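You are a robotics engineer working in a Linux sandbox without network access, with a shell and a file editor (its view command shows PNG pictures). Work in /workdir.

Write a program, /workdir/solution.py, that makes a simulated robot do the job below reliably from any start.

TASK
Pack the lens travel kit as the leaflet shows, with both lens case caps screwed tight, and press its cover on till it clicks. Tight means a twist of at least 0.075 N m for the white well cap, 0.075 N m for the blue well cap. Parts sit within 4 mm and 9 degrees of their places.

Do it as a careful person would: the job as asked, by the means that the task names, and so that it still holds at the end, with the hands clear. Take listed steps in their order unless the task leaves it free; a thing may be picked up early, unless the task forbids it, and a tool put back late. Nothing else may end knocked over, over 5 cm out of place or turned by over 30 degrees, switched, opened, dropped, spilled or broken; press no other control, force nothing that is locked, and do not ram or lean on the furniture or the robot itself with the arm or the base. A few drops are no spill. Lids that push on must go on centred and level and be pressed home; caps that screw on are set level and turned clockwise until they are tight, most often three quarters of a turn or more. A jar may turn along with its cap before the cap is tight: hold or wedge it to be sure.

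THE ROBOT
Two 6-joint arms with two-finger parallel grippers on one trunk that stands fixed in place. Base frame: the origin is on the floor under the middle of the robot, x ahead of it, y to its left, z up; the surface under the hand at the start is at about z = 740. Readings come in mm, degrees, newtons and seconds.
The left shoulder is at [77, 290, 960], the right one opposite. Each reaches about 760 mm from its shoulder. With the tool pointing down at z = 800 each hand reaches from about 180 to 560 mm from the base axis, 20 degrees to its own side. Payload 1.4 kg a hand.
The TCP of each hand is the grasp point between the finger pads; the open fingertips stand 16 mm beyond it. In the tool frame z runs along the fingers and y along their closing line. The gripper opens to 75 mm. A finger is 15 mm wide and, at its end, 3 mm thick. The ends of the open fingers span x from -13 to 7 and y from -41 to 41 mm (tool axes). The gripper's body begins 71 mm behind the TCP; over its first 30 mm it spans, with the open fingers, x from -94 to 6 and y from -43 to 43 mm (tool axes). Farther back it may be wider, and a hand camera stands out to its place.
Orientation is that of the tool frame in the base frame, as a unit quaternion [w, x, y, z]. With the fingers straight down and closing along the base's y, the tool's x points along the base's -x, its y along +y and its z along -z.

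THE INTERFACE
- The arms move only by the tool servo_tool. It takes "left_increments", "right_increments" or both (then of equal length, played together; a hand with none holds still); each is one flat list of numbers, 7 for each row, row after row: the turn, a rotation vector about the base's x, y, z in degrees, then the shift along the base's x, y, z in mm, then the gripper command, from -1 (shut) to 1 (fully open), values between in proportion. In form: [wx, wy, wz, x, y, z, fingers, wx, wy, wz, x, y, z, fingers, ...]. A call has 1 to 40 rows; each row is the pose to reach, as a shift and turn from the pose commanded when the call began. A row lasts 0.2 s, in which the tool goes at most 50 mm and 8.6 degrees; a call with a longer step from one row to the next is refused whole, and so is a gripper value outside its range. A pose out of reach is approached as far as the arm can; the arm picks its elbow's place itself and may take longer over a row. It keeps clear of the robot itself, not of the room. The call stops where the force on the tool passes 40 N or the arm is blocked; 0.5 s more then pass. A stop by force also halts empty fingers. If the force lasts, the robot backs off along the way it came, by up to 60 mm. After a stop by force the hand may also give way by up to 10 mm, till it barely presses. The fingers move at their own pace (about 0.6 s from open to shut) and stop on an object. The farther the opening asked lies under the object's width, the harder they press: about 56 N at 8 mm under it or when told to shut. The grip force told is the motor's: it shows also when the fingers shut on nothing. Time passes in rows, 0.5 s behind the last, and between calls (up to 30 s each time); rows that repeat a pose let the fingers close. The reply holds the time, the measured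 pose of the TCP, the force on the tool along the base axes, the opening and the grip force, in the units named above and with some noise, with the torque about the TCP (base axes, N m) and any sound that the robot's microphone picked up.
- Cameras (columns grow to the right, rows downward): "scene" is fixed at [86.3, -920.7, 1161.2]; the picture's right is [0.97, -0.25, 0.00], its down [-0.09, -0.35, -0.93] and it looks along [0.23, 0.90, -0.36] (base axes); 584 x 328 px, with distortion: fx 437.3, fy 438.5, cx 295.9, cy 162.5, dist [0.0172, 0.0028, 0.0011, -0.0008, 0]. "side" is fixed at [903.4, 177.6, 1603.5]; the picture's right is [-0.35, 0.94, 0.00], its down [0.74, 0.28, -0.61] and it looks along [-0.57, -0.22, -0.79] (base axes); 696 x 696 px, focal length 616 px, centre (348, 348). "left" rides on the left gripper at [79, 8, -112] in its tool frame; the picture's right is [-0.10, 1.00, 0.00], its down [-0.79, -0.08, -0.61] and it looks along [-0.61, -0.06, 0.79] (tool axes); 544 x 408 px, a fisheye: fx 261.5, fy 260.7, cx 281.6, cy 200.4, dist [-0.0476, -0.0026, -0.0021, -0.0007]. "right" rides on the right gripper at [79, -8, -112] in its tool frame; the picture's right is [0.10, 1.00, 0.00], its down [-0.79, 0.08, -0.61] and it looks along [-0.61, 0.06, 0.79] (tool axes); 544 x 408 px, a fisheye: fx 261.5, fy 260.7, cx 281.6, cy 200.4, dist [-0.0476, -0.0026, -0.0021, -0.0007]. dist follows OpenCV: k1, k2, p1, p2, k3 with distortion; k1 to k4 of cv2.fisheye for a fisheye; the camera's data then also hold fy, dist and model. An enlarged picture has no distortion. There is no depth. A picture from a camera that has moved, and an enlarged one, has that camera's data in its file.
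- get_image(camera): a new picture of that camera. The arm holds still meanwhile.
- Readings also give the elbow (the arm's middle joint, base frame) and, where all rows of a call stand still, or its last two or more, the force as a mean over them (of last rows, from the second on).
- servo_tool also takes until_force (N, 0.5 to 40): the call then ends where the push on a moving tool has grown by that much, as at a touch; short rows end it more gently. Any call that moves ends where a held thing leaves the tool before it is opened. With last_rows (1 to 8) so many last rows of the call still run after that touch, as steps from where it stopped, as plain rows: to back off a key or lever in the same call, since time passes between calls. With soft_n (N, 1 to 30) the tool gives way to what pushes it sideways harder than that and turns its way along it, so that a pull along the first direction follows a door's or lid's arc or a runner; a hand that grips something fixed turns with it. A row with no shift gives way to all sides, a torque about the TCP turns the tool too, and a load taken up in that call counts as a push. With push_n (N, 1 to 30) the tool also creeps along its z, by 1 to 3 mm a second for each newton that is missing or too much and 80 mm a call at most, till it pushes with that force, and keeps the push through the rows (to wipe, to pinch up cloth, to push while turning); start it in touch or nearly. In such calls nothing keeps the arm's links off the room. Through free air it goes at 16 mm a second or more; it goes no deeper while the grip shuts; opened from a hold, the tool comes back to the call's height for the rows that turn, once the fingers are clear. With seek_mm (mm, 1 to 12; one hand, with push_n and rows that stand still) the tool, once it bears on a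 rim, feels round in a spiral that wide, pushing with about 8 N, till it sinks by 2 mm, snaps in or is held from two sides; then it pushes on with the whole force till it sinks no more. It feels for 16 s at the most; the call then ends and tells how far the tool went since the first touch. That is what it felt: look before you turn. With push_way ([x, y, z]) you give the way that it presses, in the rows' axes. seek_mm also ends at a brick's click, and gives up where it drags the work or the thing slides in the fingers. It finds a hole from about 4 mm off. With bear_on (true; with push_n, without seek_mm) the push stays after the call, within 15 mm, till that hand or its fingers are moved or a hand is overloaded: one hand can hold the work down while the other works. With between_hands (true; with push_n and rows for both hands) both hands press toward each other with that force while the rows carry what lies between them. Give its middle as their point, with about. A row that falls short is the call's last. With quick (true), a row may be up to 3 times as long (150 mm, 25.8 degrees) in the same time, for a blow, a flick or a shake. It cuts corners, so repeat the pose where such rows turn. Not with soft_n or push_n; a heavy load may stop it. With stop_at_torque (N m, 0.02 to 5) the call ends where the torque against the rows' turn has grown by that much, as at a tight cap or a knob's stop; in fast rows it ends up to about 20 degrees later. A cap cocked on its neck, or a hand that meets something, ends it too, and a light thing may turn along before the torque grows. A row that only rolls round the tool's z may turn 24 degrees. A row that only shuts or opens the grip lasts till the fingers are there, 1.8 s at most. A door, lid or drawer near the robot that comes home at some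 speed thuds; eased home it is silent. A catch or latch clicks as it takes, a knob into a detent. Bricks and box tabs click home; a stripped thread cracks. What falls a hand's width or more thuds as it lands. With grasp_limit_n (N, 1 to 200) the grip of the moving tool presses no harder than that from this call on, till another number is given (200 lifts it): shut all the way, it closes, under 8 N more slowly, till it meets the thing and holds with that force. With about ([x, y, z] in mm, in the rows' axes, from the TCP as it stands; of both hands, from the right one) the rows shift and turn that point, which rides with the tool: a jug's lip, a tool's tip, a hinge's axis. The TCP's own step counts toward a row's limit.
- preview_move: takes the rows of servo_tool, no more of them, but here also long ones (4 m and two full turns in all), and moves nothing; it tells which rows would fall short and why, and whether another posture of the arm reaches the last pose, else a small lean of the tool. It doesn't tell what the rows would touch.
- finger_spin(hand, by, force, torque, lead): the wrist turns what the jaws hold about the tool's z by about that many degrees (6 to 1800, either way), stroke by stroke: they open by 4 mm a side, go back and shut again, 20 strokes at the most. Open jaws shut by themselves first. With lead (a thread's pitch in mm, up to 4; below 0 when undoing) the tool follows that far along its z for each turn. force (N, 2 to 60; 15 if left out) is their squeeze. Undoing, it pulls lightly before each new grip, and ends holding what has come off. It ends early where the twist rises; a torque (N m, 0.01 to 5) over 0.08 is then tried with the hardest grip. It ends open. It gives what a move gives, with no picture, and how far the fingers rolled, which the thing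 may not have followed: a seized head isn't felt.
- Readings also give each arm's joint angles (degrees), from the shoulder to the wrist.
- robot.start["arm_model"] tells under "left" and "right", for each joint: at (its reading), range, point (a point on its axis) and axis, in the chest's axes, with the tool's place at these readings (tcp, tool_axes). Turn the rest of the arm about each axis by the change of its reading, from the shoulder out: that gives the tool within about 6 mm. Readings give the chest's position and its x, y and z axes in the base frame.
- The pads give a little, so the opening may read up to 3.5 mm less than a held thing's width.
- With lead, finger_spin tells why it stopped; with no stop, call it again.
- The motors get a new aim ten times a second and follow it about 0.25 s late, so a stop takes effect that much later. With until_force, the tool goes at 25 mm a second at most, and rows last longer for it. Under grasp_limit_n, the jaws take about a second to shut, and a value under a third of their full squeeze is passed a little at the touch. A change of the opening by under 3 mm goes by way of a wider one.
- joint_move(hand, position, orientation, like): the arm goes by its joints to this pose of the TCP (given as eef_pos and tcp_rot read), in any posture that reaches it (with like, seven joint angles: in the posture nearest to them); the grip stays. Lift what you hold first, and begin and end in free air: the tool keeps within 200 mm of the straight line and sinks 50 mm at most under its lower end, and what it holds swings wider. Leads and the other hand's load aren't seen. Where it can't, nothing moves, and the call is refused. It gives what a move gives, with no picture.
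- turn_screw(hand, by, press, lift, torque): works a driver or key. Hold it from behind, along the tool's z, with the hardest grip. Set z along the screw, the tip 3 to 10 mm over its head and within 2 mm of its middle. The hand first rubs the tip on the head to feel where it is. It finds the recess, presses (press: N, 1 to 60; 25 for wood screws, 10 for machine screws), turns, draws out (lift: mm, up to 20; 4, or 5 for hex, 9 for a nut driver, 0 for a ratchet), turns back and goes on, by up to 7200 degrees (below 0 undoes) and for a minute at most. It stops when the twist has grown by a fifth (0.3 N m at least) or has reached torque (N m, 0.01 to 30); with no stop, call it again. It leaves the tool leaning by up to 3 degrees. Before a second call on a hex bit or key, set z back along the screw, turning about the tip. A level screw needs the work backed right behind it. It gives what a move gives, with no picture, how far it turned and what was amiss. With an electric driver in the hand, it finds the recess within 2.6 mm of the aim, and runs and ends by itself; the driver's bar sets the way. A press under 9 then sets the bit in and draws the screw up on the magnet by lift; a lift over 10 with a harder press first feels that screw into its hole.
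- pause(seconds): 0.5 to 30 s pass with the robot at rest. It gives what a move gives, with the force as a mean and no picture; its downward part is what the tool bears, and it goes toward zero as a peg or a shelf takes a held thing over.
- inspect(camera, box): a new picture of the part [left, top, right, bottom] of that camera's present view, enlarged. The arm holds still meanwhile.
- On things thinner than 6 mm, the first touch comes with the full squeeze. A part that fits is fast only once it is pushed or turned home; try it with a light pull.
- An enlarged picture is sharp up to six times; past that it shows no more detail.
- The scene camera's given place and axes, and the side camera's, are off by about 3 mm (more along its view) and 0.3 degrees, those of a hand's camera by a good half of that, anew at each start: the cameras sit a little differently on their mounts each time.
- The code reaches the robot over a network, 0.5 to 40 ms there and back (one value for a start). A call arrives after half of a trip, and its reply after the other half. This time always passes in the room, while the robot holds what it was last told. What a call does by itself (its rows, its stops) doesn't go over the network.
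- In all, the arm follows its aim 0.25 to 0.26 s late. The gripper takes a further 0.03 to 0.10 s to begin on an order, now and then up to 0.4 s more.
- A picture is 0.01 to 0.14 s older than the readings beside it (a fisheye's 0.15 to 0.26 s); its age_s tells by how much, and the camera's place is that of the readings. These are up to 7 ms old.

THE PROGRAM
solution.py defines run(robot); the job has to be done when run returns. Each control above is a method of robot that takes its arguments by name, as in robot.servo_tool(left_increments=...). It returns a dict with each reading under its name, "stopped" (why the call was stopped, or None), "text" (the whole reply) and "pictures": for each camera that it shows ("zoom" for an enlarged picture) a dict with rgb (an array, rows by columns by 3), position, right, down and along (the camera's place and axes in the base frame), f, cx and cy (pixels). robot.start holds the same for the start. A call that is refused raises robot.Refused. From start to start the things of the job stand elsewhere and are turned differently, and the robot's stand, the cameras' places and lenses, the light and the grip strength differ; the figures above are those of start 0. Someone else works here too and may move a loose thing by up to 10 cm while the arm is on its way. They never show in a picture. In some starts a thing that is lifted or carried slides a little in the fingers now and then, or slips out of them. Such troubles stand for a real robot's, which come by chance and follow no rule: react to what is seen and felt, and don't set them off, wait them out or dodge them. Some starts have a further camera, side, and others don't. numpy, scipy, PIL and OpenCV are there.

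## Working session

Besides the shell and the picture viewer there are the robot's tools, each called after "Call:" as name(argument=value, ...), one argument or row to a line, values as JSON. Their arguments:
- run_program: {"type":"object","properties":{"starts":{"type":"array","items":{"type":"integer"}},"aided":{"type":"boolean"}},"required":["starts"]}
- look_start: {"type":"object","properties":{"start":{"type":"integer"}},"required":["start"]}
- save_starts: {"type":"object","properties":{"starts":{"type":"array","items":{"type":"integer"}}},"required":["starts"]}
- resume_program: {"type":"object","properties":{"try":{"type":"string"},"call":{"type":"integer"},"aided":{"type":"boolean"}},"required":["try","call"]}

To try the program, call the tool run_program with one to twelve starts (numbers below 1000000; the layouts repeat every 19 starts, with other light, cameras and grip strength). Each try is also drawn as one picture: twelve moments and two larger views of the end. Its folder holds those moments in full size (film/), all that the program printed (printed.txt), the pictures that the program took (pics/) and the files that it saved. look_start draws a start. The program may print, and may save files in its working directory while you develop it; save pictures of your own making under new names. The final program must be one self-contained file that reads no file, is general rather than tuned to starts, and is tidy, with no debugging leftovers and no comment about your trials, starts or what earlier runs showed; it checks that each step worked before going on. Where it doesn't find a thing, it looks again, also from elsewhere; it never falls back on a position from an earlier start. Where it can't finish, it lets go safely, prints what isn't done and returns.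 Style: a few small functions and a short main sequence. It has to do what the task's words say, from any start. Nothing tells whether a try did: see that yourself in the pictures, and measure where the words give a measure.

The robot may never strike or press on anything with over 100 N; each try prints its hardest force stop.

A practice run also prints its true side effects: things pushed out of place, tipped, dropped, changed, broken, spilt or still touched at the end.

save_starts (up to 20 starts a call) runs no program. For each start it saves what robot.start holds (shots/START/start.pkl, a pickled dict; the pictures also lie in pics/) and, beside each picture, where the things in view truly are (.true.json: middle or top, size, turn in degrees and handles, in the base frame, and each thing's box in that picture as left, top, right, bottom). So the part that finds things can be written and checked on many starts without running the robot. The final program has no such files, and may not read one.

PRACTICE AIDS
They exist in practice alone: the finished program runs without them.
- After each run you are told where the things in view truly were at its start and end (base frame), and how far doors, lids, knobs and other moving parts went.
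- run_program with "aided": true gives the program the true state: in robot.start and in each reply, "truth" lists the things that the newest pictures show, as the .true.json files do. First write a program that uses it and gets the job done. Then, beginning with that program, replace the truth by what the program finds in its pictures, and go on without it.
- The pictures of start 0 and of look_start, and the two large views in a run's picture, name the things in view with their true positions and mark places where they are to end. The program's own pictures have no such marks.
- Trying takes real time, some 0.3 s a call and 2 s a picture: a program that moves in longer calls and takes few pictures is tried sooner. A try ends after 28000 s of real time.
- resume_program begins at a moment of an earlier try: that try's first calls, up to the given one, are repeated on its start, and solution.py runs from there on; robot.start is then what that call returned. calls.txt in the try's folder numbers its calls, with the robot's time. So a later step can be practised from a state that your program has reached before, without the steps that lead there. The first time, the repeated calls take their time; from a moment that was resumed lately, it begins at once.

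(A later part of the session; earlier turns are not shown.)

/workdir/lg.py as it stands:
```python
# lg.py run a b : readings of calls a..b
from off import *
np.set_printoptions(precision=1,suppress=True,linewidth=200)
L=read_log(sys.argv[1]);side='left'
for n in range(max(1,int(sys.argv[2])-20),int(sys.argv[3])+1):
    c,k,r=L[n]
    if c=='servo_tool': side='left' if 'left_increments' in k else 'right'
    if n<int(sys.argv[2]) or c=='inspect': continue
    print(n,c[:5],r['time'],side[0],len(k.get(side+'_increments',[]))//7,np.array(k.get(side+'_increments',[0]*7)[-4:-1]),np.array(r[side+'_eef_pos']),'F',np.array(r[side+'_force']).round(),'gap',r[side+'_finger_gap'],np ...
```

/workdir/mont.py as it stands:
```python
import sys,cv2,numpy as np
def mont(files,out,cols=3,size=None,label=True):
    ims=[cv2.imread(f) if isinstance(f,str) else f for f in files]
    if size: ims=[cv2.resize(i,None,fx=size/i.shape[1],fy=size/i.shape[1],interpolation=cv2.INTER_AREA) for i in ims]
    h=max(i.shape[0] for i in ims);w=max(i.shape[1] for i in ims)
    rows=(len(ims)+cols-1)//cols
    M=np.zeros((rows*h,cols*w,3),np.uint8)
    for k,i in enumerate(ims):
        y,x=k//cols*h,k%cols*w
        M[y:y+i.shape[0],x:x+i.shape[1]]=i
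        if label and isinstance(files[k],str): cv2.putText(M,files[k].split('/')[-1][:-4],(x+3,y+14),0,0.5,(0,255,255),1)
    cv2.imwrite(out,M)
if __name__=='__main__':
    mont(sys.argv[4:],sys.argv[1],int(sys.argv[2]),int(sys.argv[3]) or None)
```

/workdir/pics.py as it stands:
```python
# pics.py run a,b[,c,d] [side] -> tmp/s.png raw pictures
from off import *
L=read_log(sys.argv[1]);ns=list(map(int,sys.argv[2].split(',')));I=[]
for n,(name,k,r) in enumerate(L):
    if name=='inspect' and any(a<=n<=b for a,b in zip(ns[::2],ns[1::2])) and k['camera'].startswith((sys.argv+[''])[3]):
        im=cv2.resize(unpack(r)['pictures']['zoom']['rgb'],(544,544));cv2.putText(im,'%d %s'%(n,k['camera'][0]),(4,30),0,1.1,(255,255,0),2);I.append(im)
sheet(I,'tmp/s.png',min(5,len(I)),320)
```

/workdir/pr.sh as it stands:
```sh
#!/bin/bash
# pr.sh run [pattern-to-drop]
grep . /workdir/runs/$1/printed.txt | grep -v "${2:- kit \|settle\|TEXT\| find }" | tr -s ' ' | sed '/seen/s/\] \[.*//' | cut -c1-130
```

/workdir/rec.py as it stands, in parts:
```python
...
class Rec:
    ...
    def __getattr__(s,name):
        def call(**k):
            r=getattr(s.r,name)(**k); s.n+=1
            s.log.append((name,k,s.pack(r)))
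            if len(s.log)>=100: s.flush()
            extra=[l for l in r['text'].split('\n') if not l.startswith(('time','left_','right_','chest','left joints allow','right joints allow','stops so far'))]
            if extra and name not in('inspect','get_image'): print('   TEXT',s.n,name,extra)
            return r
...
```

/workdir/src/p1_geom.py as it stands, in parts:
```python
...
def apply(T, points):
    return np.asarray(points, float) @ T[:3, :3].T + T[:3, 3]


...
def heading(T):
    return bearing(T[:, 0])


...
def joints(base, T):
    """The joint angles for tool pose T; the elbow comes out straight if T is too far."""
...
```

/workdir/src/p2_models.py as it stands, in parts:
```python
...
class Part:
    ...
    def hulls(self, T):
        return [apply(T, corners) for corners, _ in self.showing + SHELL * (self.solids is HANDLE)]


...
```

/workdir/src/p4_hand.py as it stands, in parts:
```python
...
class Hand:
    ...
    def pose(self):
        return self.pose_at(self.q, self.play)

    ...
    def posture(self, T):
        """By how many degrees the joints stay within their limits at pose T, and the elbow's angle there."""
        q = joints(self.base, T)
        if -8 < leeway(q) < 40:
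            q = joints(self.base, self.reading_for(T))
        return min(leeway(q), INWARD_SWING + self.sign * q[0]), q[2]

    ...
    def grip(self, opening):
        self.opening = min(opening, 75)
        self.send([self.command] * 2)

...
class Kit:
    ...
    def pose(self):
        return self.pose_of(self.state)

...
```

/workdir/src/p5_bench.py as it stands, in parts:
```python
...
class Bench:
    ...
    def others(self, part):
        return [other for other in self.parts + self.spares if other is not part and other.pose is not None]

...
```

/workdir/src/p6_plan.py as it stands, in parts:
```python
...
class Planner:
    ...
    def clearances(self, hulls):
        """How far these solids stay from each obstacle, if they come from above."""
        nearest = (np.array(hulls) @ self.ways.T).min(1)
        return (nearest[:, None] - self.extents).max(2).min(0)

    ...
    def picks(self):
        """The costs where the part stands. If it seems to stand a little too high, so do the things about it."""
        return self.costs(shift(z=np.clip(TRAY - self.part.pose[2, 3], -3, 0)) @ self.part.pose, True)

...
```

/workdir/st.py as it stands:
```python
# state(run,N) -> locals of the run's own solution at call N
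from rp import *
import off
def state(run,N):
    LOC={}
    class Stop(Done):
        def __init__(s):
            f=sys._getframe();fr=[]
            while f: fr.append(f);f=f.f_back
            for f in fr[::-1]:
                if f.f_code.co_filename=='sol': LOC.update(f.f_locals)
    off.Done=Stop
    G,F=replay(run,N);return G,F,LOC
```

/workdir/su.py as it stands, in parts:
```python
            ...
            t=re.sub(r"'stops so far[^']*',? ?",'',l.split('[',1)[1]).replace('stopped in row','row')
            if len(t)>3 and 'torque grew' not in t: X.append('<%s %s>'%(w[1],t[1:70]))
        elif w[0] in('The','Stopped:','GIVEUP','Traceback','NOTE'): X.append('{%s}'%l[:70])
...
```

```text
truly, at the start (base frame, mm): travel kit base middle [317.0, 102.0, 752.0], turned -68.0 degrees; blue lens blister middle [299.0, 479.0, 769.0], turned -86.0 degrees; purple lens blister middle [301.0, 435.0, 769.0], turned -86.0 degrees; purple lens blister middle [304.0, 391.0, 769.0], turned -86.0 degrees; blue lens blister middle [310.0, 303.0, 769.0], turned -86.0 degrees; purple lens blister middle [247.0, 475.0, 769.0], turned -86.0 degrees; blue lens blister middle [249.0, 432.0, 769.0], turned -86.0 degrees; blue lens blister middle [255.0, 344.0, 769.0], turned -86.0 degrees; purple lens blister middle [258.0, 300.0, 769.0], turned -86.0 degrees; sealed solution bottle middle [518.0, -359.0, 775.0], turned 18.0 degrees; sealed saline bottle middle [473.0, 35.0, 775.0], turned -32.0 degrees; sealed cleaner bottle middle [313.0, -220.0, 779.0], turned 113.0 degrees; sealed drops bottle middle [480.0, -70.0, 774.0], turned -13.0 degrees; tweezers tube middle [415.0, -183.0, 779.0], turned -90.0 degrees; lens wand middle [415.0, -248.0, 774.0], turned -90.0 degrees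; pocket mirror middle [415.0, -103.0, 778.0], turned -90.0 degrees
truly, at the end (base frame, mm): travel kit base middle [315.0, 100.0, 752.0], turned -68.0 degrees; blue lens blister middle [289.0, 174.0, 770.0], turned -67.0 degrees; purple lens blister middle [288.0, 122.0, 770.0], turned -68.0 degrees; purple lens blister middle [270.0, 115.0, 770.0], turned -68.0 degrees; blue lens blister middle [252.0, 159.0, 770.0], turned -69.0 degrees; purple lens blister middle [307.0, 130.0, 770.0], turned -68.0 degrees; blue lens blister middle [270.0, 167.0, 770.0], turned -68.0 degrees; blue lens blister middle [233.0, 152.0, 770.0], turned -68.0 degrees; purple lens blister middle [251.0, 107.0, 770.0], turned -68.0 degrees; sealed solution bottle middle [330.0, 191.0, 781.0], turned 160.0 degrees; sealed saline bottle middle [346.0, 148.0, 781.0], turned -145.0 degrees; sealed cleaner bottle middle [364.0, 107.0, 781.0], turned 45.0 degrees; sealed drops bottle middle [378.0, 70.0, 776.0], turned 9.0 degrees; tweezers tube middle [395.0, 40.0, 779.0], turned 140.0 degrees; lens wand middle [362.0, 26.0, 774.0], turned 112.0 degrees; pocket mirror middle [345.0, 68.0, 778.0], turned -67.0 degrees



























































































































































































































































































































































































































































































































































































































































































































































































































































































































































































































































































































































































































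











































































































































































































































































































































































































































































































































































































































































































































































































































































































































































































































































































































































































































































































































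calls 813 real 2393 cpu 215

start 72: the program ran to its end; ended at 1427 s after 932 calls; force stops 0; side effects: none; picture: runs/035_start72/film.png
truly, at the start (base frame, mm): travel kit base middle [377.0, -69.0, 752.0], turned -90.0 degrees; blue lens blister middle [303.0, 295.0, 769.0], turned -91.0 degrees; purple lens blister middle [303.0, 251.0, 769.0], turned -91.0 degrees; purple lens blister middle [302.0, 207.0, 769.0], turned -91.0 degrees; blue lens blister middle [300.0, 119.0, 769.0], turned -91.0 degrees; purple lens blister middle [251.0, 296.0, 769.0], turned -91.0 degrees; blue lens blister middle [251.0, 252.0, 769.0], turned -91.0 degrees; blue lens blister middle [249.0, 164.0, 769.0], turned -91.0 degrees; purple lens blister middle [248.0, 120.0, 769.0], turned -91.0 degrees; sealed solution bottle middle [446.0, -560.0, 775.0], turned 126.0 degrees; sealed saline bottle middle [490.0, -155.0, 775.0], turned -105.0 degrees; sealed cleaner bottle middle [277.0, -565.0, 775.0], turned -166.0 degrees; sealed drops bottle middle [654.0, -344.0, 770.0], turned -50.0 degrees; tweezers tube middle [398.0, -361.0, 779.0], turned -86.0 degrees; lens wand middle [402.0, -426.0, 774.0], turned -86.0 degrees; pocket mirror middle [393.0, -281.0, 778.0], turned -86.0 degrees
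truly, at the end (base frame, mm): travel kit base middle [375.0, -68.0, 752.0], turned -90.0 degrees; blue lens blister middle [338.0, 10.0, 770.0], turned -90.0 degrees; purple lens blister middle [338.0, -39.0, 770.0], turned -90.0 degrees; purple lens blister middle [359.0, -38.0, 770.0], turned -89.0 degrees; blue lens blister middle [358.0, 10.0, 770.0], turned -90.0 degrees; purple lens blister middle [319.0, -39.0, 770.0], turned -89.0 degrees; blue lens blister middle [319.0, 10.0, 770.0], turned -90.0 degrees; blue lens blister middle [379.0, 10.0, 770.0], turned -89.0 degrees; purple lens blister middle [378.0, -38.0, 770.0], turned -90.0 degrees; sealed solution bottle middle [422.0, 9.0, 781.0], turned 6.0 degrees; sealed saline bottle middle [422.0, -36.0, 781.0], turned -89.0 degrees; sealed cleaner bottle middle [422.0, -81.0, 781.0], turned -59.0 degrees; sealed drops bottle middle [424.0, -120.0, 776.0], turned -51.0 degrees; tweezers tube middle [427.0, -154.0, 779.0], turned 169.0 degrees; lens wand middle [392.0, -154.0, 774.0], turned -72.0 degrees; pocket mirror middle [391.0, -110.0, 778.0], turned -90.0 degrees





























































































































































































































































































































































































































































































































































































































































































































































































































































































































































































































































































































































































































































































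









































































































































































































































































































































































































































































































































































































































































































































































































































































































































































































































































































































































































































































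calls 932 real 2775 cpu 258

start 74: the program ran to its end; ended at 1408 s after 903 calls; force stops 0; side effects: none; picture: runs/035_start74/film.png
truly, at the start (base frame, mm): travel kit base middle [550.0, 24.0, 752.0], turned -99.0 degrees; blue lens blister middle [444.0, 369.0, 769.0], turned -88.0 degrees; purple lens blister middle [445.0, 325.0, 769.0], turned -88.0 degrees; purple lens blister middle [447.0, 281.0, 769.0], turned -88.0 degrees; blue lens blister middle [449.0, 193.0, 769.0], turned -88.0 degrees; purple lens blister middle [392.0, 368.0, 769.0], turned -88.0 degrees; blue lens blister middle [393.0, 324.0, 769.0], turned -88.0 degrees; blue lens blister middle [396.0, 236.0, 769.0], turned -88.0 degrees; purple lens blister middle [397.0, 192.0, 769.0], turned -88.0 degrees; sealed solution bottle middle [416.0, -354.0, 779.0], turned 167.0 degrees; sealed saline bottle middle [821.0, -242.0, 775.0], turned 106.0 degrees; sealed cleaner bottle middle [509.0, -242.0, 779.0], turned 118.0 degrees; sealed drops bottle middle [425.0, -228.0, 774.0], turned -21.0 degrees; tweezers tube middle [562.0, -269.0, 779.0], turned -90.0 degrees; lens wand middle [562.0, -334.0, 774.0], turned -90.0 degrees; pocket mirror middle [561.0, -189.0, 778.0], turned -90.0 degrees
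truly, at the end (base frame, mm): travel kit base middle [530.0, 28.0, 752.0], turned -96.0 degrees; blue lens blister middle [523.0, 107.0, 770.0], turned -96.0 degrees; purple lens blister middle [478.0, 63.0, 770.0], turned -96.0 degrees; purple lens blister middle [498.0, 61.0, 770.0], turned -96.0 degrees; blue lens blister middle [543.0, 105.0, 770.0], turned -96.0 degrees; purple lens blister middle [518.0, 59.0, 770.0], turned -96.0 degrees; blue lens blister middle [483.0, 111.0, 770.0], turned -96.0 degrees; blue lens blister middle [503.0, 109.0, 770.0], turned -96.0 degrees; purple lens blister middle [538.0, 58.0, 770.0], turned -96.0 degrees; sealed solution bottle middle [586.0, 101.0, 781.0], turned 147.0 degrees; sealed saline bottle middle [582.0, 57.0, 781.0], turned 177.0 degrees; sealed cleaner bottle middle [578.0, 12.0, 781.0], turned -172.0 degrees; sealed drops bottle middle [574.0, -28.0, 776.0], turned 48.0 degrees; tweezers tube middle [574.0, -63.0, 779.0], turned -49.0 degrees; lens wand middle [538.0, -59.0, 774.0], turned -66.0 degrees; pocket mirror middle [542.0, -15.0, 778.0], turned -95.0 degrees
































































































































































































































































































































































































































































































































































































































































































































































































































































































































































































































































































































































































































































































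






































































































































































































































































































































































































































































































































































































































































































































































































































































































































































































































































































































































































































































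calls 903 real 2657 cpu 233

start 75: the program ran to its end; ended at 1223 s after 792 calls; force stops 0; side effects: none; picture: runs/035_start75/film.png
truly, at the start (base frame, mm): travel kit base middle [444.0, -22.0, 752.0], turned 82.0 degrees; blue lens blister middle [344.0, 353.0, 769.0], turned -90.0 degrees; purple lens blister middle [344.0, 309.0, 769.0], turned -90.0 degrees; purple lens blister middle [344.0, 265.0, 769.0], turned -90.0 degrees; blue lens blister middle [345.0, 177.0, 769.0], turned -90.0 degrees; purple lens blister middle [292.0, 353.0, 769.0], turned -90.0 degrees; blue lens blister middle [292.0, 309.0, 769.0], turned -90.0 degrees; blue lens blister middle [292.0, 221.0, 769.0], turned -90.0 degrees; purple lens blister middle [293.0, 177.0, 769.0], turned -90.0 degrees; sealed solution bottle middle [298.0, -376.0, 779.0], turned -168.0 degrees; sealed saline bottle middle [647.0, -322.0, 775.0], turned -53.0 degrees; sealed cleaner bottle middle [516.0, -363.0, 779.0], turned -76.0 degrees; sealed drops bottle middle [540.0, -499.0, 770.0], turned -69.0 degrees; tweezers tube middle [465.0, -333.0, 779.0], turned -90.0 degrees; lens wand middle [465.0, -398.0, 774.0], turned -90.0 degrees; pocket mirror middle [465.0, -253.0, 778.0], turned -90.0 degrees
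truly, at the end (base frame, mm): travel kit base middle [432.0, -20.0, 752.0], turned 78.0 degrees; blue lens blister middle [452.0, -104.0, 770.0], turned 78.0 degrees; purple lens blister middle [442.0, -52.0, 770.0], turned 78.0 degrees; purple lens blister middle [422.0, -48.0, 770.0], turned 79.0 degrees; blue lens blister middle [471.0, -108.0, 770.0], turned 78.0 degrees; purple lens blister middle [481.0, -61.0, 770.0], turned 78.0 degrees; blue lens blister middle [432.0, -100.0, 770.0], turned 78.0 degrees; blue lens blister middle [413.0, -95.0, 770.0], turned 78.0 degrees; purple lens blister middle [460.0, -57.0, 770.0], turned 79.0 degrees; sealed solution bottle middle [368.0, -88.0, 781.0], turned 180.0 degrees; sealed saline bottle middle [378.0, -43.0, 781.0], turned 40.0 degrees; sealed cleaner bottle middle [386.0, 1.0, 781.0], turned 152.0 degrees; sealed drops bottle middle [395.0, 40.0, 776.0], turned -51.0 degrees; tweezers tube middle [398.0, 74.0, 779.0], turned -12.0 degrees; lens wand middle [433.0, 67.0, 774.0], turned 33.0 degrees; pocket mirror middle [424.0, 24.0, 778.0], turned 78.0 degrees








































































































































































































































































































































































































































































































































































































































































































































































































































































































































































































































































































































































































































































































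






























































































































































































































































































































































































































































































































































































































































































































































































































































































































































































































































































































































































































































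calls 792 real 2392 cpu 176

start 77: the program ran to its end; ended at 1175 s after 807 calls; force stops 0; side effects: none; picture: runs/035_start77/film.png
truly, at the start (base frame, mm): travel kit base middle [412.0, -75.0, 752.0], turned -99.0 degrees; blue lens blister middle [295.0, 289.0, 769.0], turned -86.0 degrees; purple lens blister middle [298.0, 245.0, 769.0], turned -86.0 degrees; purple lens blister middle [301.0, 201.0, 769.0], turned -86.0 degrees; blue lens blister middle [308.0, 113.0, 769.0], turned -86.0 degrees; purple lens blister middle [243.0, 285.0, 769.0], turned -86.0 degrees; blue lens blister middle [246.0, 241.0, 769.0], turned -86.0 degrees; blue lens blister middle [253.0, 153.0, 769.0], turned -86.0 degrees; purple lens blister middle [256.0, 109.0, 769.0], turned -86.0 degrees; sealed solution bottle middle [659.0, -378.0, 775.0], turned 111.0 degrees; sealed saline bottle middle [281.0, -200.0, 775.0], turned -108.0 degrees; sealed cleaner bottle middle [444.0, -224.0, 775.0], turned -88.0 degrees; sealed drops bottle middle [502.0, -461.0, 774.0], turned -81.0 degrees; tweezers tube middle [415.0, -383.0, 779.0], turned -90.0 degrees; lens wand middle [415.0, -448.0, 774.0], turned -90.0 degrees; pocket mirror middle [415.0, -303.0, 778.0], turned -90.0 degrees
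truly, at the end (base frame, mm): travel kit base middle [409.0, -73.0, 752.0], turned -98.0 degrees; blue lens blister middle [424.0, 4.0, 770.0], turned -98.0 degrees; purple lens blister middle [377.0, -38.0, 770.0], turned -98.0 degrees; purple lens blister middle [417.0, -44.0, 770.0], turned -98.0 degrees; blue lens blister middle [404.0, 6.0, 770.0], turned -99.0 degrees; purple lens blister middle [357.0, -36.0, 770.0], turned -98.0 degrees; blue lens blister middle [384.0, 9.0, 770.0], turned -98.0 degrees; blue lens blister middle [364.0, 12.0, 770.0], turned -99.0 degrees; purple lens blister middle [397.0, -41.0, 770.0], turned -98.0 degrees; sealed solution bottle middle [468.0, -3.0, 781.0], turned 177.0 degrees; sealed saline bottle middle [461.0, -48.0, 781.0], turned 168.0 degrees; sealed cleaner bottle middle [455.0, -92.0, 781.0], turned -81.0 degrees; sealed drops bottle middle [448.0, -132.0, 776.0], turned -59.0 degrees; tweezers tube middle [448.0, -166.0, 779.0], turned -68.0 degrees; lens wand middle [412.0, -161.0, 774.0], turned -79.0 degrees; pocket mirror middle [418.0, -117.0, 778.0], turned -98.0 degrees





























































































































































































































































































































































































































































































































































































































































































































































































































































































































































































































































































































































































































































































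









































































































































































































































































































































































































































































































































































































































































































































































































































































































































































































































































































































































































































































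calls 807 real 2335 cpu 177
```

```bash
cd /workdir; cat > ss.sh <<'EOF'
#!/bin/bash
python3 su.py "$1" | sed -E 's/ seen0.[45][0-9]//g; s/ pre0.5[0-9]//g; s/ c1[0-9]\.[0-9]//g; s/ P[02]( |$)/\1/g; s/ \| [a-z]+@[0-9]+[lr][0-9]+ \|/ |/g; s/ \| [a-z]+@[0-9]+[lr][0-9]+ \|/ |/g;s/ \| [a-z]+@[0-9]+[lr][0-9]+ \|/ |/g;s/ \| [a-z]+@[0-9]+[lr][0-9]+ \|/ |/g;s/ \| [a-z]+@[0-9]+[lr][0-9]+ \|/ |/g; s/The kit is packed and its cover has clicked on./DONE/' | cut -c1-900
EOF
chmod +x ss.sh; ./ss.sh '035*'
```

```text
035_start52 ROUND(0.72) | whic@108r5 l1:187 l1:83T l0:0T | bluc@188r30 c22.9 r5:194 r4:77T r5:1T | blub@360l5 c22.4 | blub@366l5 c22.8 | cov@778l0 <804 heard: snap']> {DONE}
035_start58 ROUND(0.78) | whic@107r10 c22.7 pre0.45 | whic@113r10 c22.2 pre0.42 r1:182 r1:87T r1:1T | bluc@184r15 r5:187 r5:83T r5:0T | cov@755l25 <779 heard: snap']> {DONE}
035_start60 <1 head pan, tilt: [-6.8, 62.3]']> | <2 head pan, tilt: [-6.8, 62.3]']> | <3 head pan, tilt: [-6.8, 62.3]']> | <4 head pan, tilt: [-6.8, 62.3]']> | <6 head pan, tilt: [-6.8, 62.3]']> | <7 head pan, tilt: [-6.8, 62.3]']> | <10 head pan, tilt: [-6.8, 62.3]']> | <11 head pan, tilt: [-6.8, 62.3]']> | <14 head pan, tilt: [-6.8, 62.3]']> | <15 head pan, tilt: [-6.8, 62.3]']> | <18 head pan, tilt: [-6.8, 62.3]']> | <19 head pan, tilt: [-6.8, 62.3]']> | <22 head pan, tilt: [-6.8, 62.3]']> | <23 head pan, tilt: [-6.8, 62.3]']> | <24 head pan, tilt: [-6.8, 62.3]']> | <25 head pan, tilt: [-6.8, 62.3]']> | <28 head pan, tilt: [-6.8, 62.3]']> | <29 head pan, tilt: [-6.8, 62.3]']> | <30 head pan, tilt: [-6.8, 62.3]']> | <33 head pan, tilt: [-6.8, 62.3]']> | <34 head pan, tilt: [-6.8, 62.3]']> | <37 head pan, tilt: [-6.8, 62.3]']> | <38 head pan, tilt: [-6.8, 62.3]']> | <41 head pan, tilt: 
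035_start61 ROUND(0.86) | whic@116r40 l1:197 l0:73T l1:1T | bluc@199r40 l6:197 l5:72T l4:0T | cov@783l0 <808 heard: snap']> {DONE}
035_start66 ROUND(0.91) | ROUND(0.93) | whic@148r10 r5:184 r5:86T r5:0T | bluc@220r5 r5:196 r5:75T r6:0T | wip@583r65 c612.1 HOP | wip@590r65 c13492.1 HOP {The wipes: no hand gets at it.} ROUND(0.80) | wip@630r65 c11564.3 HOP {The wipes: no hand gets at it.} {GIVEUP skip} | cov@826l40 <849 heard: snap']> {DONE}
035_start68 ROUND(0.94) | whic@110r20 seen0.37 l1:196 l1:74T l0:-0T | bluc@193r30 l2:197 l1:73T l0:0T | wan@604r15 P3 | cov@776l0 <801 heard: snap']> {DONE}
035_start70 ROUND(0.94) | lenc@80r25 HOP | lenc@86r25 HOP ROUND(0.88) | whic@174r30 seen0.22 l25:144 l25:127T l26:1T | bluc@248l10 l5:197 l4:74T l5:-0T | cov@855l65 c28.1 | cov@864l65 c29.1 kl! kl! kl! kr! <894 heard: snap']> {DONE}
035_start71 ROUND(0.81) | whic@109r5 l0:182 l1:89T l1:1T | bluc@181r30 c26.2 | bluc@189r30 c25.9 r2:179 r0:90T r0:0T | blub@360l5 c27.4 | blub@366l5 c27.4 | purb@487l20 seen0.38 | cov@778l0 <803 heard: snap']> {DONE}
035_start72 ROUND(0.87) | lenc@77r10 P3 | whic@121r5 r1:197 r1:74T r1:-0T | bluc@191r5 pre0.00 {The blue cap: it is not where it was.} ROUND(0.81) | bluc@245r20 r1:182 r1:88T r1:-0T | wip@615r35 P3 | cov@843l15 <855 row 7 (left hand): the held thing left the tool; the commanded pose i> {The cover: the left arm was stopped: stopped in row 7 (left hand): the} ROUND(0.85) | cov@896l10 <922 heard: snap']> {DONE}
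035_start74 ROUND(0.90) | ROUND(0.84) | whic@150r20 r25:142 r30:129T r25:1T | bluc@226r20 r10:165T r11:107T r10:0T | salb@711r68 c36.3 HOP | salb@717r68 c71.8 HOP ROUND(0.96) | cov@868l30 <891 heard: snap']> {DONE}
035_start75 ROUND(0.94) | whic@107r20 seen0.34 r20:149 r20:122T r21:0T | bluc@182r35 l15:192 l10:79T l15:1T | cov@756l15 <782 heard: snap']> {DONE}
035_start77 ROUND(0.76) | whic@110r10 c23.0 | whic@116r10 c23.1 r1:184 r1:87T r1:0T | bluc@186r15 r5:187 r5:83T r10:0T | twet@576r0 P3 | cov@771l25 <796 heard: snap']> {DONE}
```

View /workdir/runs/035_start74/film.png

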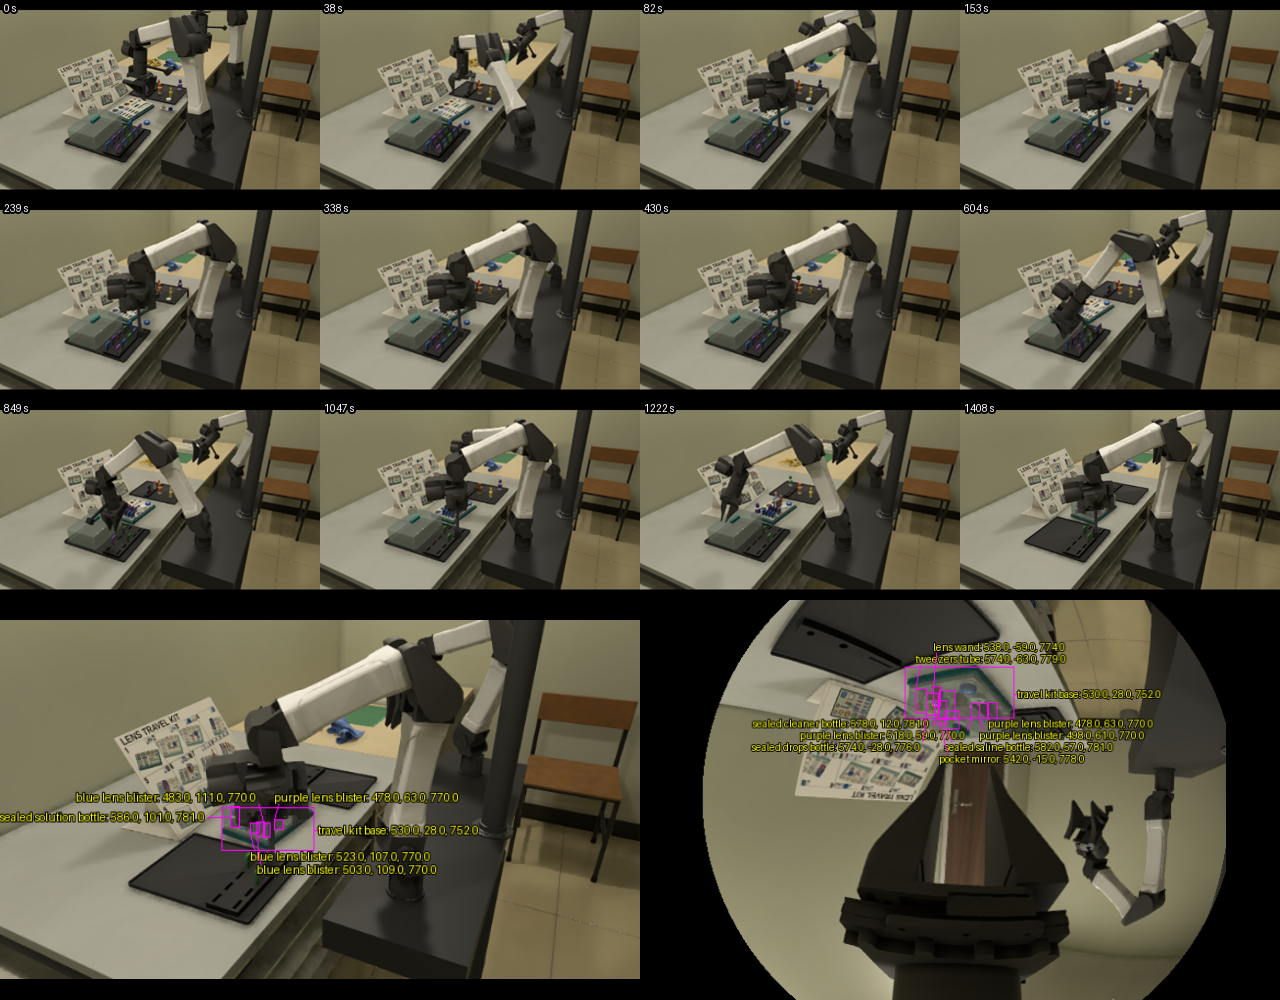

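```bash
cd /workdir && sed -i "s/('time','left_'/('head pan','time','left_'/" rec.py; sed -i "s/if len(t)>3 and/if len(t)>3 and not re.fullmatch(r\"'head pan[^']*'.\",t) and/" su.py; ./ss.sh '035_start60'; python3 lg.py 035_start72 849 859 | cut -c1-200; grep 'TEXT 855' runs/035_start72/printed.txt; ./pr.sh 035_start66 ' kit \| find [^w]' | sed -n '/== wipes/,/GIVEUP/p' | head -30; grep -h -A7 '== wipes' runs/026_start9/printed.txt | head -24 | cut -c1-120
```

```text
035_start60 ROUND(0.83) | whic@109r5 r2:182 r1:89T r0:0T | bluc@180r0 r5:187 r5:84T r5:0T | cov@746l15 <774 head pan, tilt: [-6.8, 62.3]', 'heard: snap']> {DONE}
849 servo 1311.7 l 4 [  3.2  -3.7 -30.4] [436.7 198.5 884.7] F [-0.  0.  2.] gap 35.0   
850 pause 1312.7 l 0 [0 0 0] [436.7 198.6 884.8] F [-1. -0.  1.] gap 35.0   
852 servo 1315.0 l 8 [ -0.1  -0.2 -44.7] [436.7 196.9 839.7] F [-0.  0.  1.] gap 35.0   
853 servo 1316.1 l 2 [0. 0. 0.] [436.2 197.1 839.7] F [-0. -0.  1.] gap 15.5   
854 servo 1317.5 l 4 [-0.  -1.1 26.5] [431.2 198.2 855.2] F [ 1.  1. -2.] gap 15.5   
855 servo 1319.3 l 18 [ -67.5 -284.6   90.5] [430.  199.2 943. ] F [ 1. -1.  1.] gap 0.0   stopped in row 7 (left hand): the held thing left 
856 servo 1320.5 l 2 [0. 0. 0.] [429.9 199.2 943.3] F [-0.  0. -1.] gap 8.0   
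857 servo 1322.6 l 8 [-0.4  0.2 60.3] [ 429.8  198.9 1003.8] F [-8.  2. -4.] gap 8.0   
858 servo 1324.8 l 8 [  45.5 -101.3  -56.8] [474.8  99.3 945.2] F [-1.  0. -1.] gap 8.0   
859 pause 1325.8 l 0 [0 0 0] [474.8  99.4 945.1] F [1. 1. 0.] gap 8.0   
   TEXT 855 servo_tool ['stopped in row 7 (left hand): the held thing left the tool; the commanded pose is now the measured one']
== wipes 583 right cost 612.1 width 33 tilt 65 z 51 [ 792.61 -350.31 741.58] HOP
 rest right [ 0.26 -0.2 -0.04 -0.13 2.13 1.07] e 41
 pre 1.00 0.85 [ 0.06 0.1 -17.23 -0.71 0.29 -2.34] z 739.2
 rest right [ 0.04 -0.21 0.29 0.64 -2.24 4.74] e 41
 pre 0.84 0.91 [ 0.07 0.08 0.55 0.97 0.81 -0.51] z 738.7
== wipes 590 right cost 13492.1 width 33 tilt 65 z 51 [ 792.87 -349.21 738.73] HOP
The wipes: no hand gets at it.
TROUBLE 590
 rest right [-0.38 -0.33 -0.05 0.09 -0.3 -0.39] e 72
 rest right [ 0.22 0.21 0.47 0.54 1.98 -3.07] e 97
 rest right [ 0.15 -0.44 -0.11 1.03 2.48 2.42] e 80
 rest right [ 0.22 0.21 -0.27 0.21 -0.24 -3.41] e 88
 rest right [-0.33 0.41 0.29 -0.05 -1.63 -0.31] e 107
 rest right [-0.07 0.24 -0.62 -2.03 0.08 1.49] e 116
 rest right [ 0.18 -0.29 0.14 0.97 -1.99 0.95] e 83
 rest right [-0.65 0.06 -0.25 -0.32 -0.16 0.42] e 117
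 rest left [-0.19 0.29 -0.26 -0.39 0.01 1.3 ] e 94
 rest left [-0.15 -0.17 -0.49 -0.75 -3.37 1.68] e 79
 rest left [-0.19 -0.3 0.32 2.62 -2.66 -1.34] e 90
 rest left [ 0.25 0.24 -0.42 -0.62 3.67 -0.61] e 100
 rest left [-0.06 -0.39 -0.12 -1.6 2.49 0.67] e 99
 find wipes 0.86 [ 792. -351. 739.] 0.34 [ 755. -480. 745.]
 find wand 0.86 [ 527. -448. 747.]
== wipes 630 right cost 11564.3 width 33 tilt 65 z 51 [ 792.35 -351.08 739.42] HOP
The wipes: no hand gets at it.
TROUBLE 630
GIVEUP skip
== wipes 587 right cost 53.8 width 33 tilt 60 z 52 [ 787.23 -348.98  741.72] HOP
     rest right [ 0.11  0.12  0.44 -1.3   3.58  3.49] e 39
     pre 1.00 0.88 [ 0.06  0.06  5.24  2.3  -1.37 -1.42] z 740.3
     rest right [-0.2  -0.52 -0.6   0.05 -1.11  2.57] e 29
     pre 1.00 0.91 [-0.02  0.17  1.29  2.01 -0.32 -0.21] z 740.1
== wipes 593 right cost 80.0 width 33 tilt 60 z 52 [ 791.53 -350.67  740.09] HOP
     rest right [ 0.12  0.56 -0.39 -1.34  0.66 -5.1 ] e 40
     pre 1.00 0.90 [ 0.02 -0.   -1.13 -0.83  0.26 -0.47] z 739.6
     rest right [-0.11 -0.57  0.48  1.46 -0.91  2.49] e 22
     pre 1.00 0.86 [ 0.19 -0.22 -0.84 -3.05  0.13  2.3 ] z 741.9
     settle [ -3.03   3.94 -13.64] e 32
     settle [ 0.78  3.72 -6.64] e 36
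     settle [-1.31  3.75 -3.91] e 34
--
== wipes 651 right cost 0.8 width 12 tilt 5 z 55 [ 457.88 -299.73  742.52] 
     rest left [ 0.39 -0.01  0.25  2.64  0.2   1.27] e 129
     rest right [ 0.35  0.2   0.01 -2.83  0.61 -0.83] e 82
     pre 1.00 1.00 [-0.22 -0.19  0.56  1.04  1.43  1.11] z 743.6
     rest right [ 0.11 -0.42 -0.2   0.35  0.84  1.75] e 91
     pre 1.00 1.00 [-0.02  0.04  0.04  0.02  0.08 -0.13] z 743.5
     settle [-1.03 -0.92 -0.61] e 95
     gap 11.0 52.9
```

```bash
cd /workdir && cat > q.py <<'EOF'
from st import *
G,F,L=state('035_start66',592)
b=L['bench'];p=L['part'];P=G['Planner'](b,p)
print(p.pose[:3,3],heading(p.pose),[(o.name,o.pose[:3,3].round()) for o in b.others(p) if not o.packed and o.pose[1,3]<0])
c=P.picks()
names=['beam','col','col']+[o.name for o in b.others(p) for h in o.hulls(o.pose)]+['w']*4+['rack','floor','leaf','kit','table']
for i in np.argsort(c.ravel())[:8]:
    ix=np.unravel_index(i,c.shape);g=P.grip(ix);T=p.pose@g.reach
    cl=P.clearances(apply(T,G['finger_solids'](g.width,11)+g.hand.body));j=np.argsort(cl)[:3]
    print(c[ix].round(),p.holds[ix[1]][1::5],G['TILTS'][ix[2]],ix[3]*15,np.round(g.hand.posture(T)),joints(g.hand.base,T).round(),[(names[k],cl[k].round(1)) for k in j])
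EOF
timeout 570 python3 q.py; python3 pics.py 035_start66 583,598 r
```

```text
end: Stop()Traceback (most recent call last):
  File "/workdir/q.py", line 4, in <module>
    print(p.pose[:3,3],heading(p.pose),[(o.name,o.pose[:3,3].round()) for o in b.others(p) if not o.packed and o.pose[1,3]<0])
          ~~~~~~^^^^^^
TypeError: 'NoneType' object is not subscriptable
```

View /workdir/tmp/s.png

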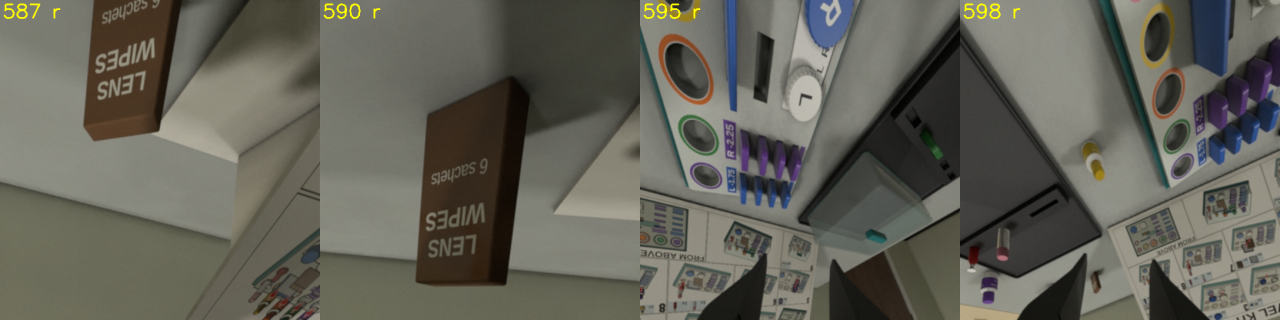

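```bash
cd /workdir && sed -i "s/state('035_start66',592)/state('035_start66',588)/; s/p=L\['part'\];/p=L['part'];p.pose=L['T'];/" q.py; cat >> q.py <<'EOF'
print(b.tray[:3,3])
EOF
timeout 570 python3 q.py
```

```text
end: Stop()
[ 791.9  -350.03  739.23] 132.07424673124407 [('tweezers tube', array([ 527., -382.,  747.])), ('wand', array([ 527., -447.,  746.])), ('solution bottle', array([ 607., -522.,  740.])), ('saline bottle', array([324., -18., 740.])), ('cleaner bottle', array([ 752., -477.,  739.])), ('drops bottle', array([ 500., -201.,  740.]))]
5603.0 (33, 45) 65 180 [22. 41.] [-4. 82. 36. -3. -1. -0.] [('w', np.float64(-6.3)), ('floor', np.float64(1.0)), ('table', np.float64(5.0))]
927215.0 (33, 45) 68 180 [27. 46.] [ -4.  80.  43. -11.  -1.  -0.] [('w', np.float64(-11.4)), ('floor', np.float64(-6.4)), ('table', np.float64(-2.8))]
7168770.0 (33, 25) 65 180 [ 7. 26.] [ 0. 93. 14. 11. 21. 11.] [('leaf', np.float64(-13.5)), ('w', np.float64(-6.1)), ('floor', np.float64(1.7))]
20981603.0 (33, 25) 68 180 [17. 36.] [ 1. 86. 31. -3. 22.  9.] [('leaf', np.float64(-14.3)), ('w', np.float64(-13.1)), ('floor', np.float64(-5.3))]
71186480.0 (33, 45) 71 180 [32. 51.] [ -4.  79.  47. -18.  -1.  -0.] [('w', np.float64(-15.7)), ('floor', np.float64(-13.2)), ('table', np.float64(-10.6))]
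710696592.0 (33, 25) 73 180 [26. 45.] [  1.  83.  41. -15.  23.   8.] [('w', np.float64(-17.7)), ('floor', np.float64(-16.5)), ('table', np.float64(-15.5))]
2228762647.0 (33, 45) 73 180 [32. 53.] [ -4.  79.  50. -22.  -1.  -0.] [('w', np.float64(-19.0)), ('floor', np.float64(-17.5)), ('table', np.float64(-15.7))]
2499305716.0 (33, 25) 71 180 [23. 42.] [  1.  84.  38. -11.  22.   8.] [('w', np.float64(-19.3)), ('leaf', np.float64(-15.0)), ('floor', np.float64(-12.1))]
[ 485.35 -371.78  740.  ]
```

```bash
cd /workdir && ls shots/9/pics shots/17/pics; python3 mont.py tmp/s.png 2 800 shots/9/pics/*.png
```

```text
shots/17/pics:
000_left.json
000_left.png
000_left.true.json
000_right.json
000_right.png
000_right.true.json
000_scene.json
000_scene.png
000_scene.true.json
000_side.json
000_side.png
000_side.true.json

shots/9/pics:
000_left.json
000_left.png
000_left.true.json
000_right.json
000_right.png
000_right.true.json
000_scene.json
000_scene.png
000_scene.true.json
000_side.json
000_side.png
000_side.true.json
```

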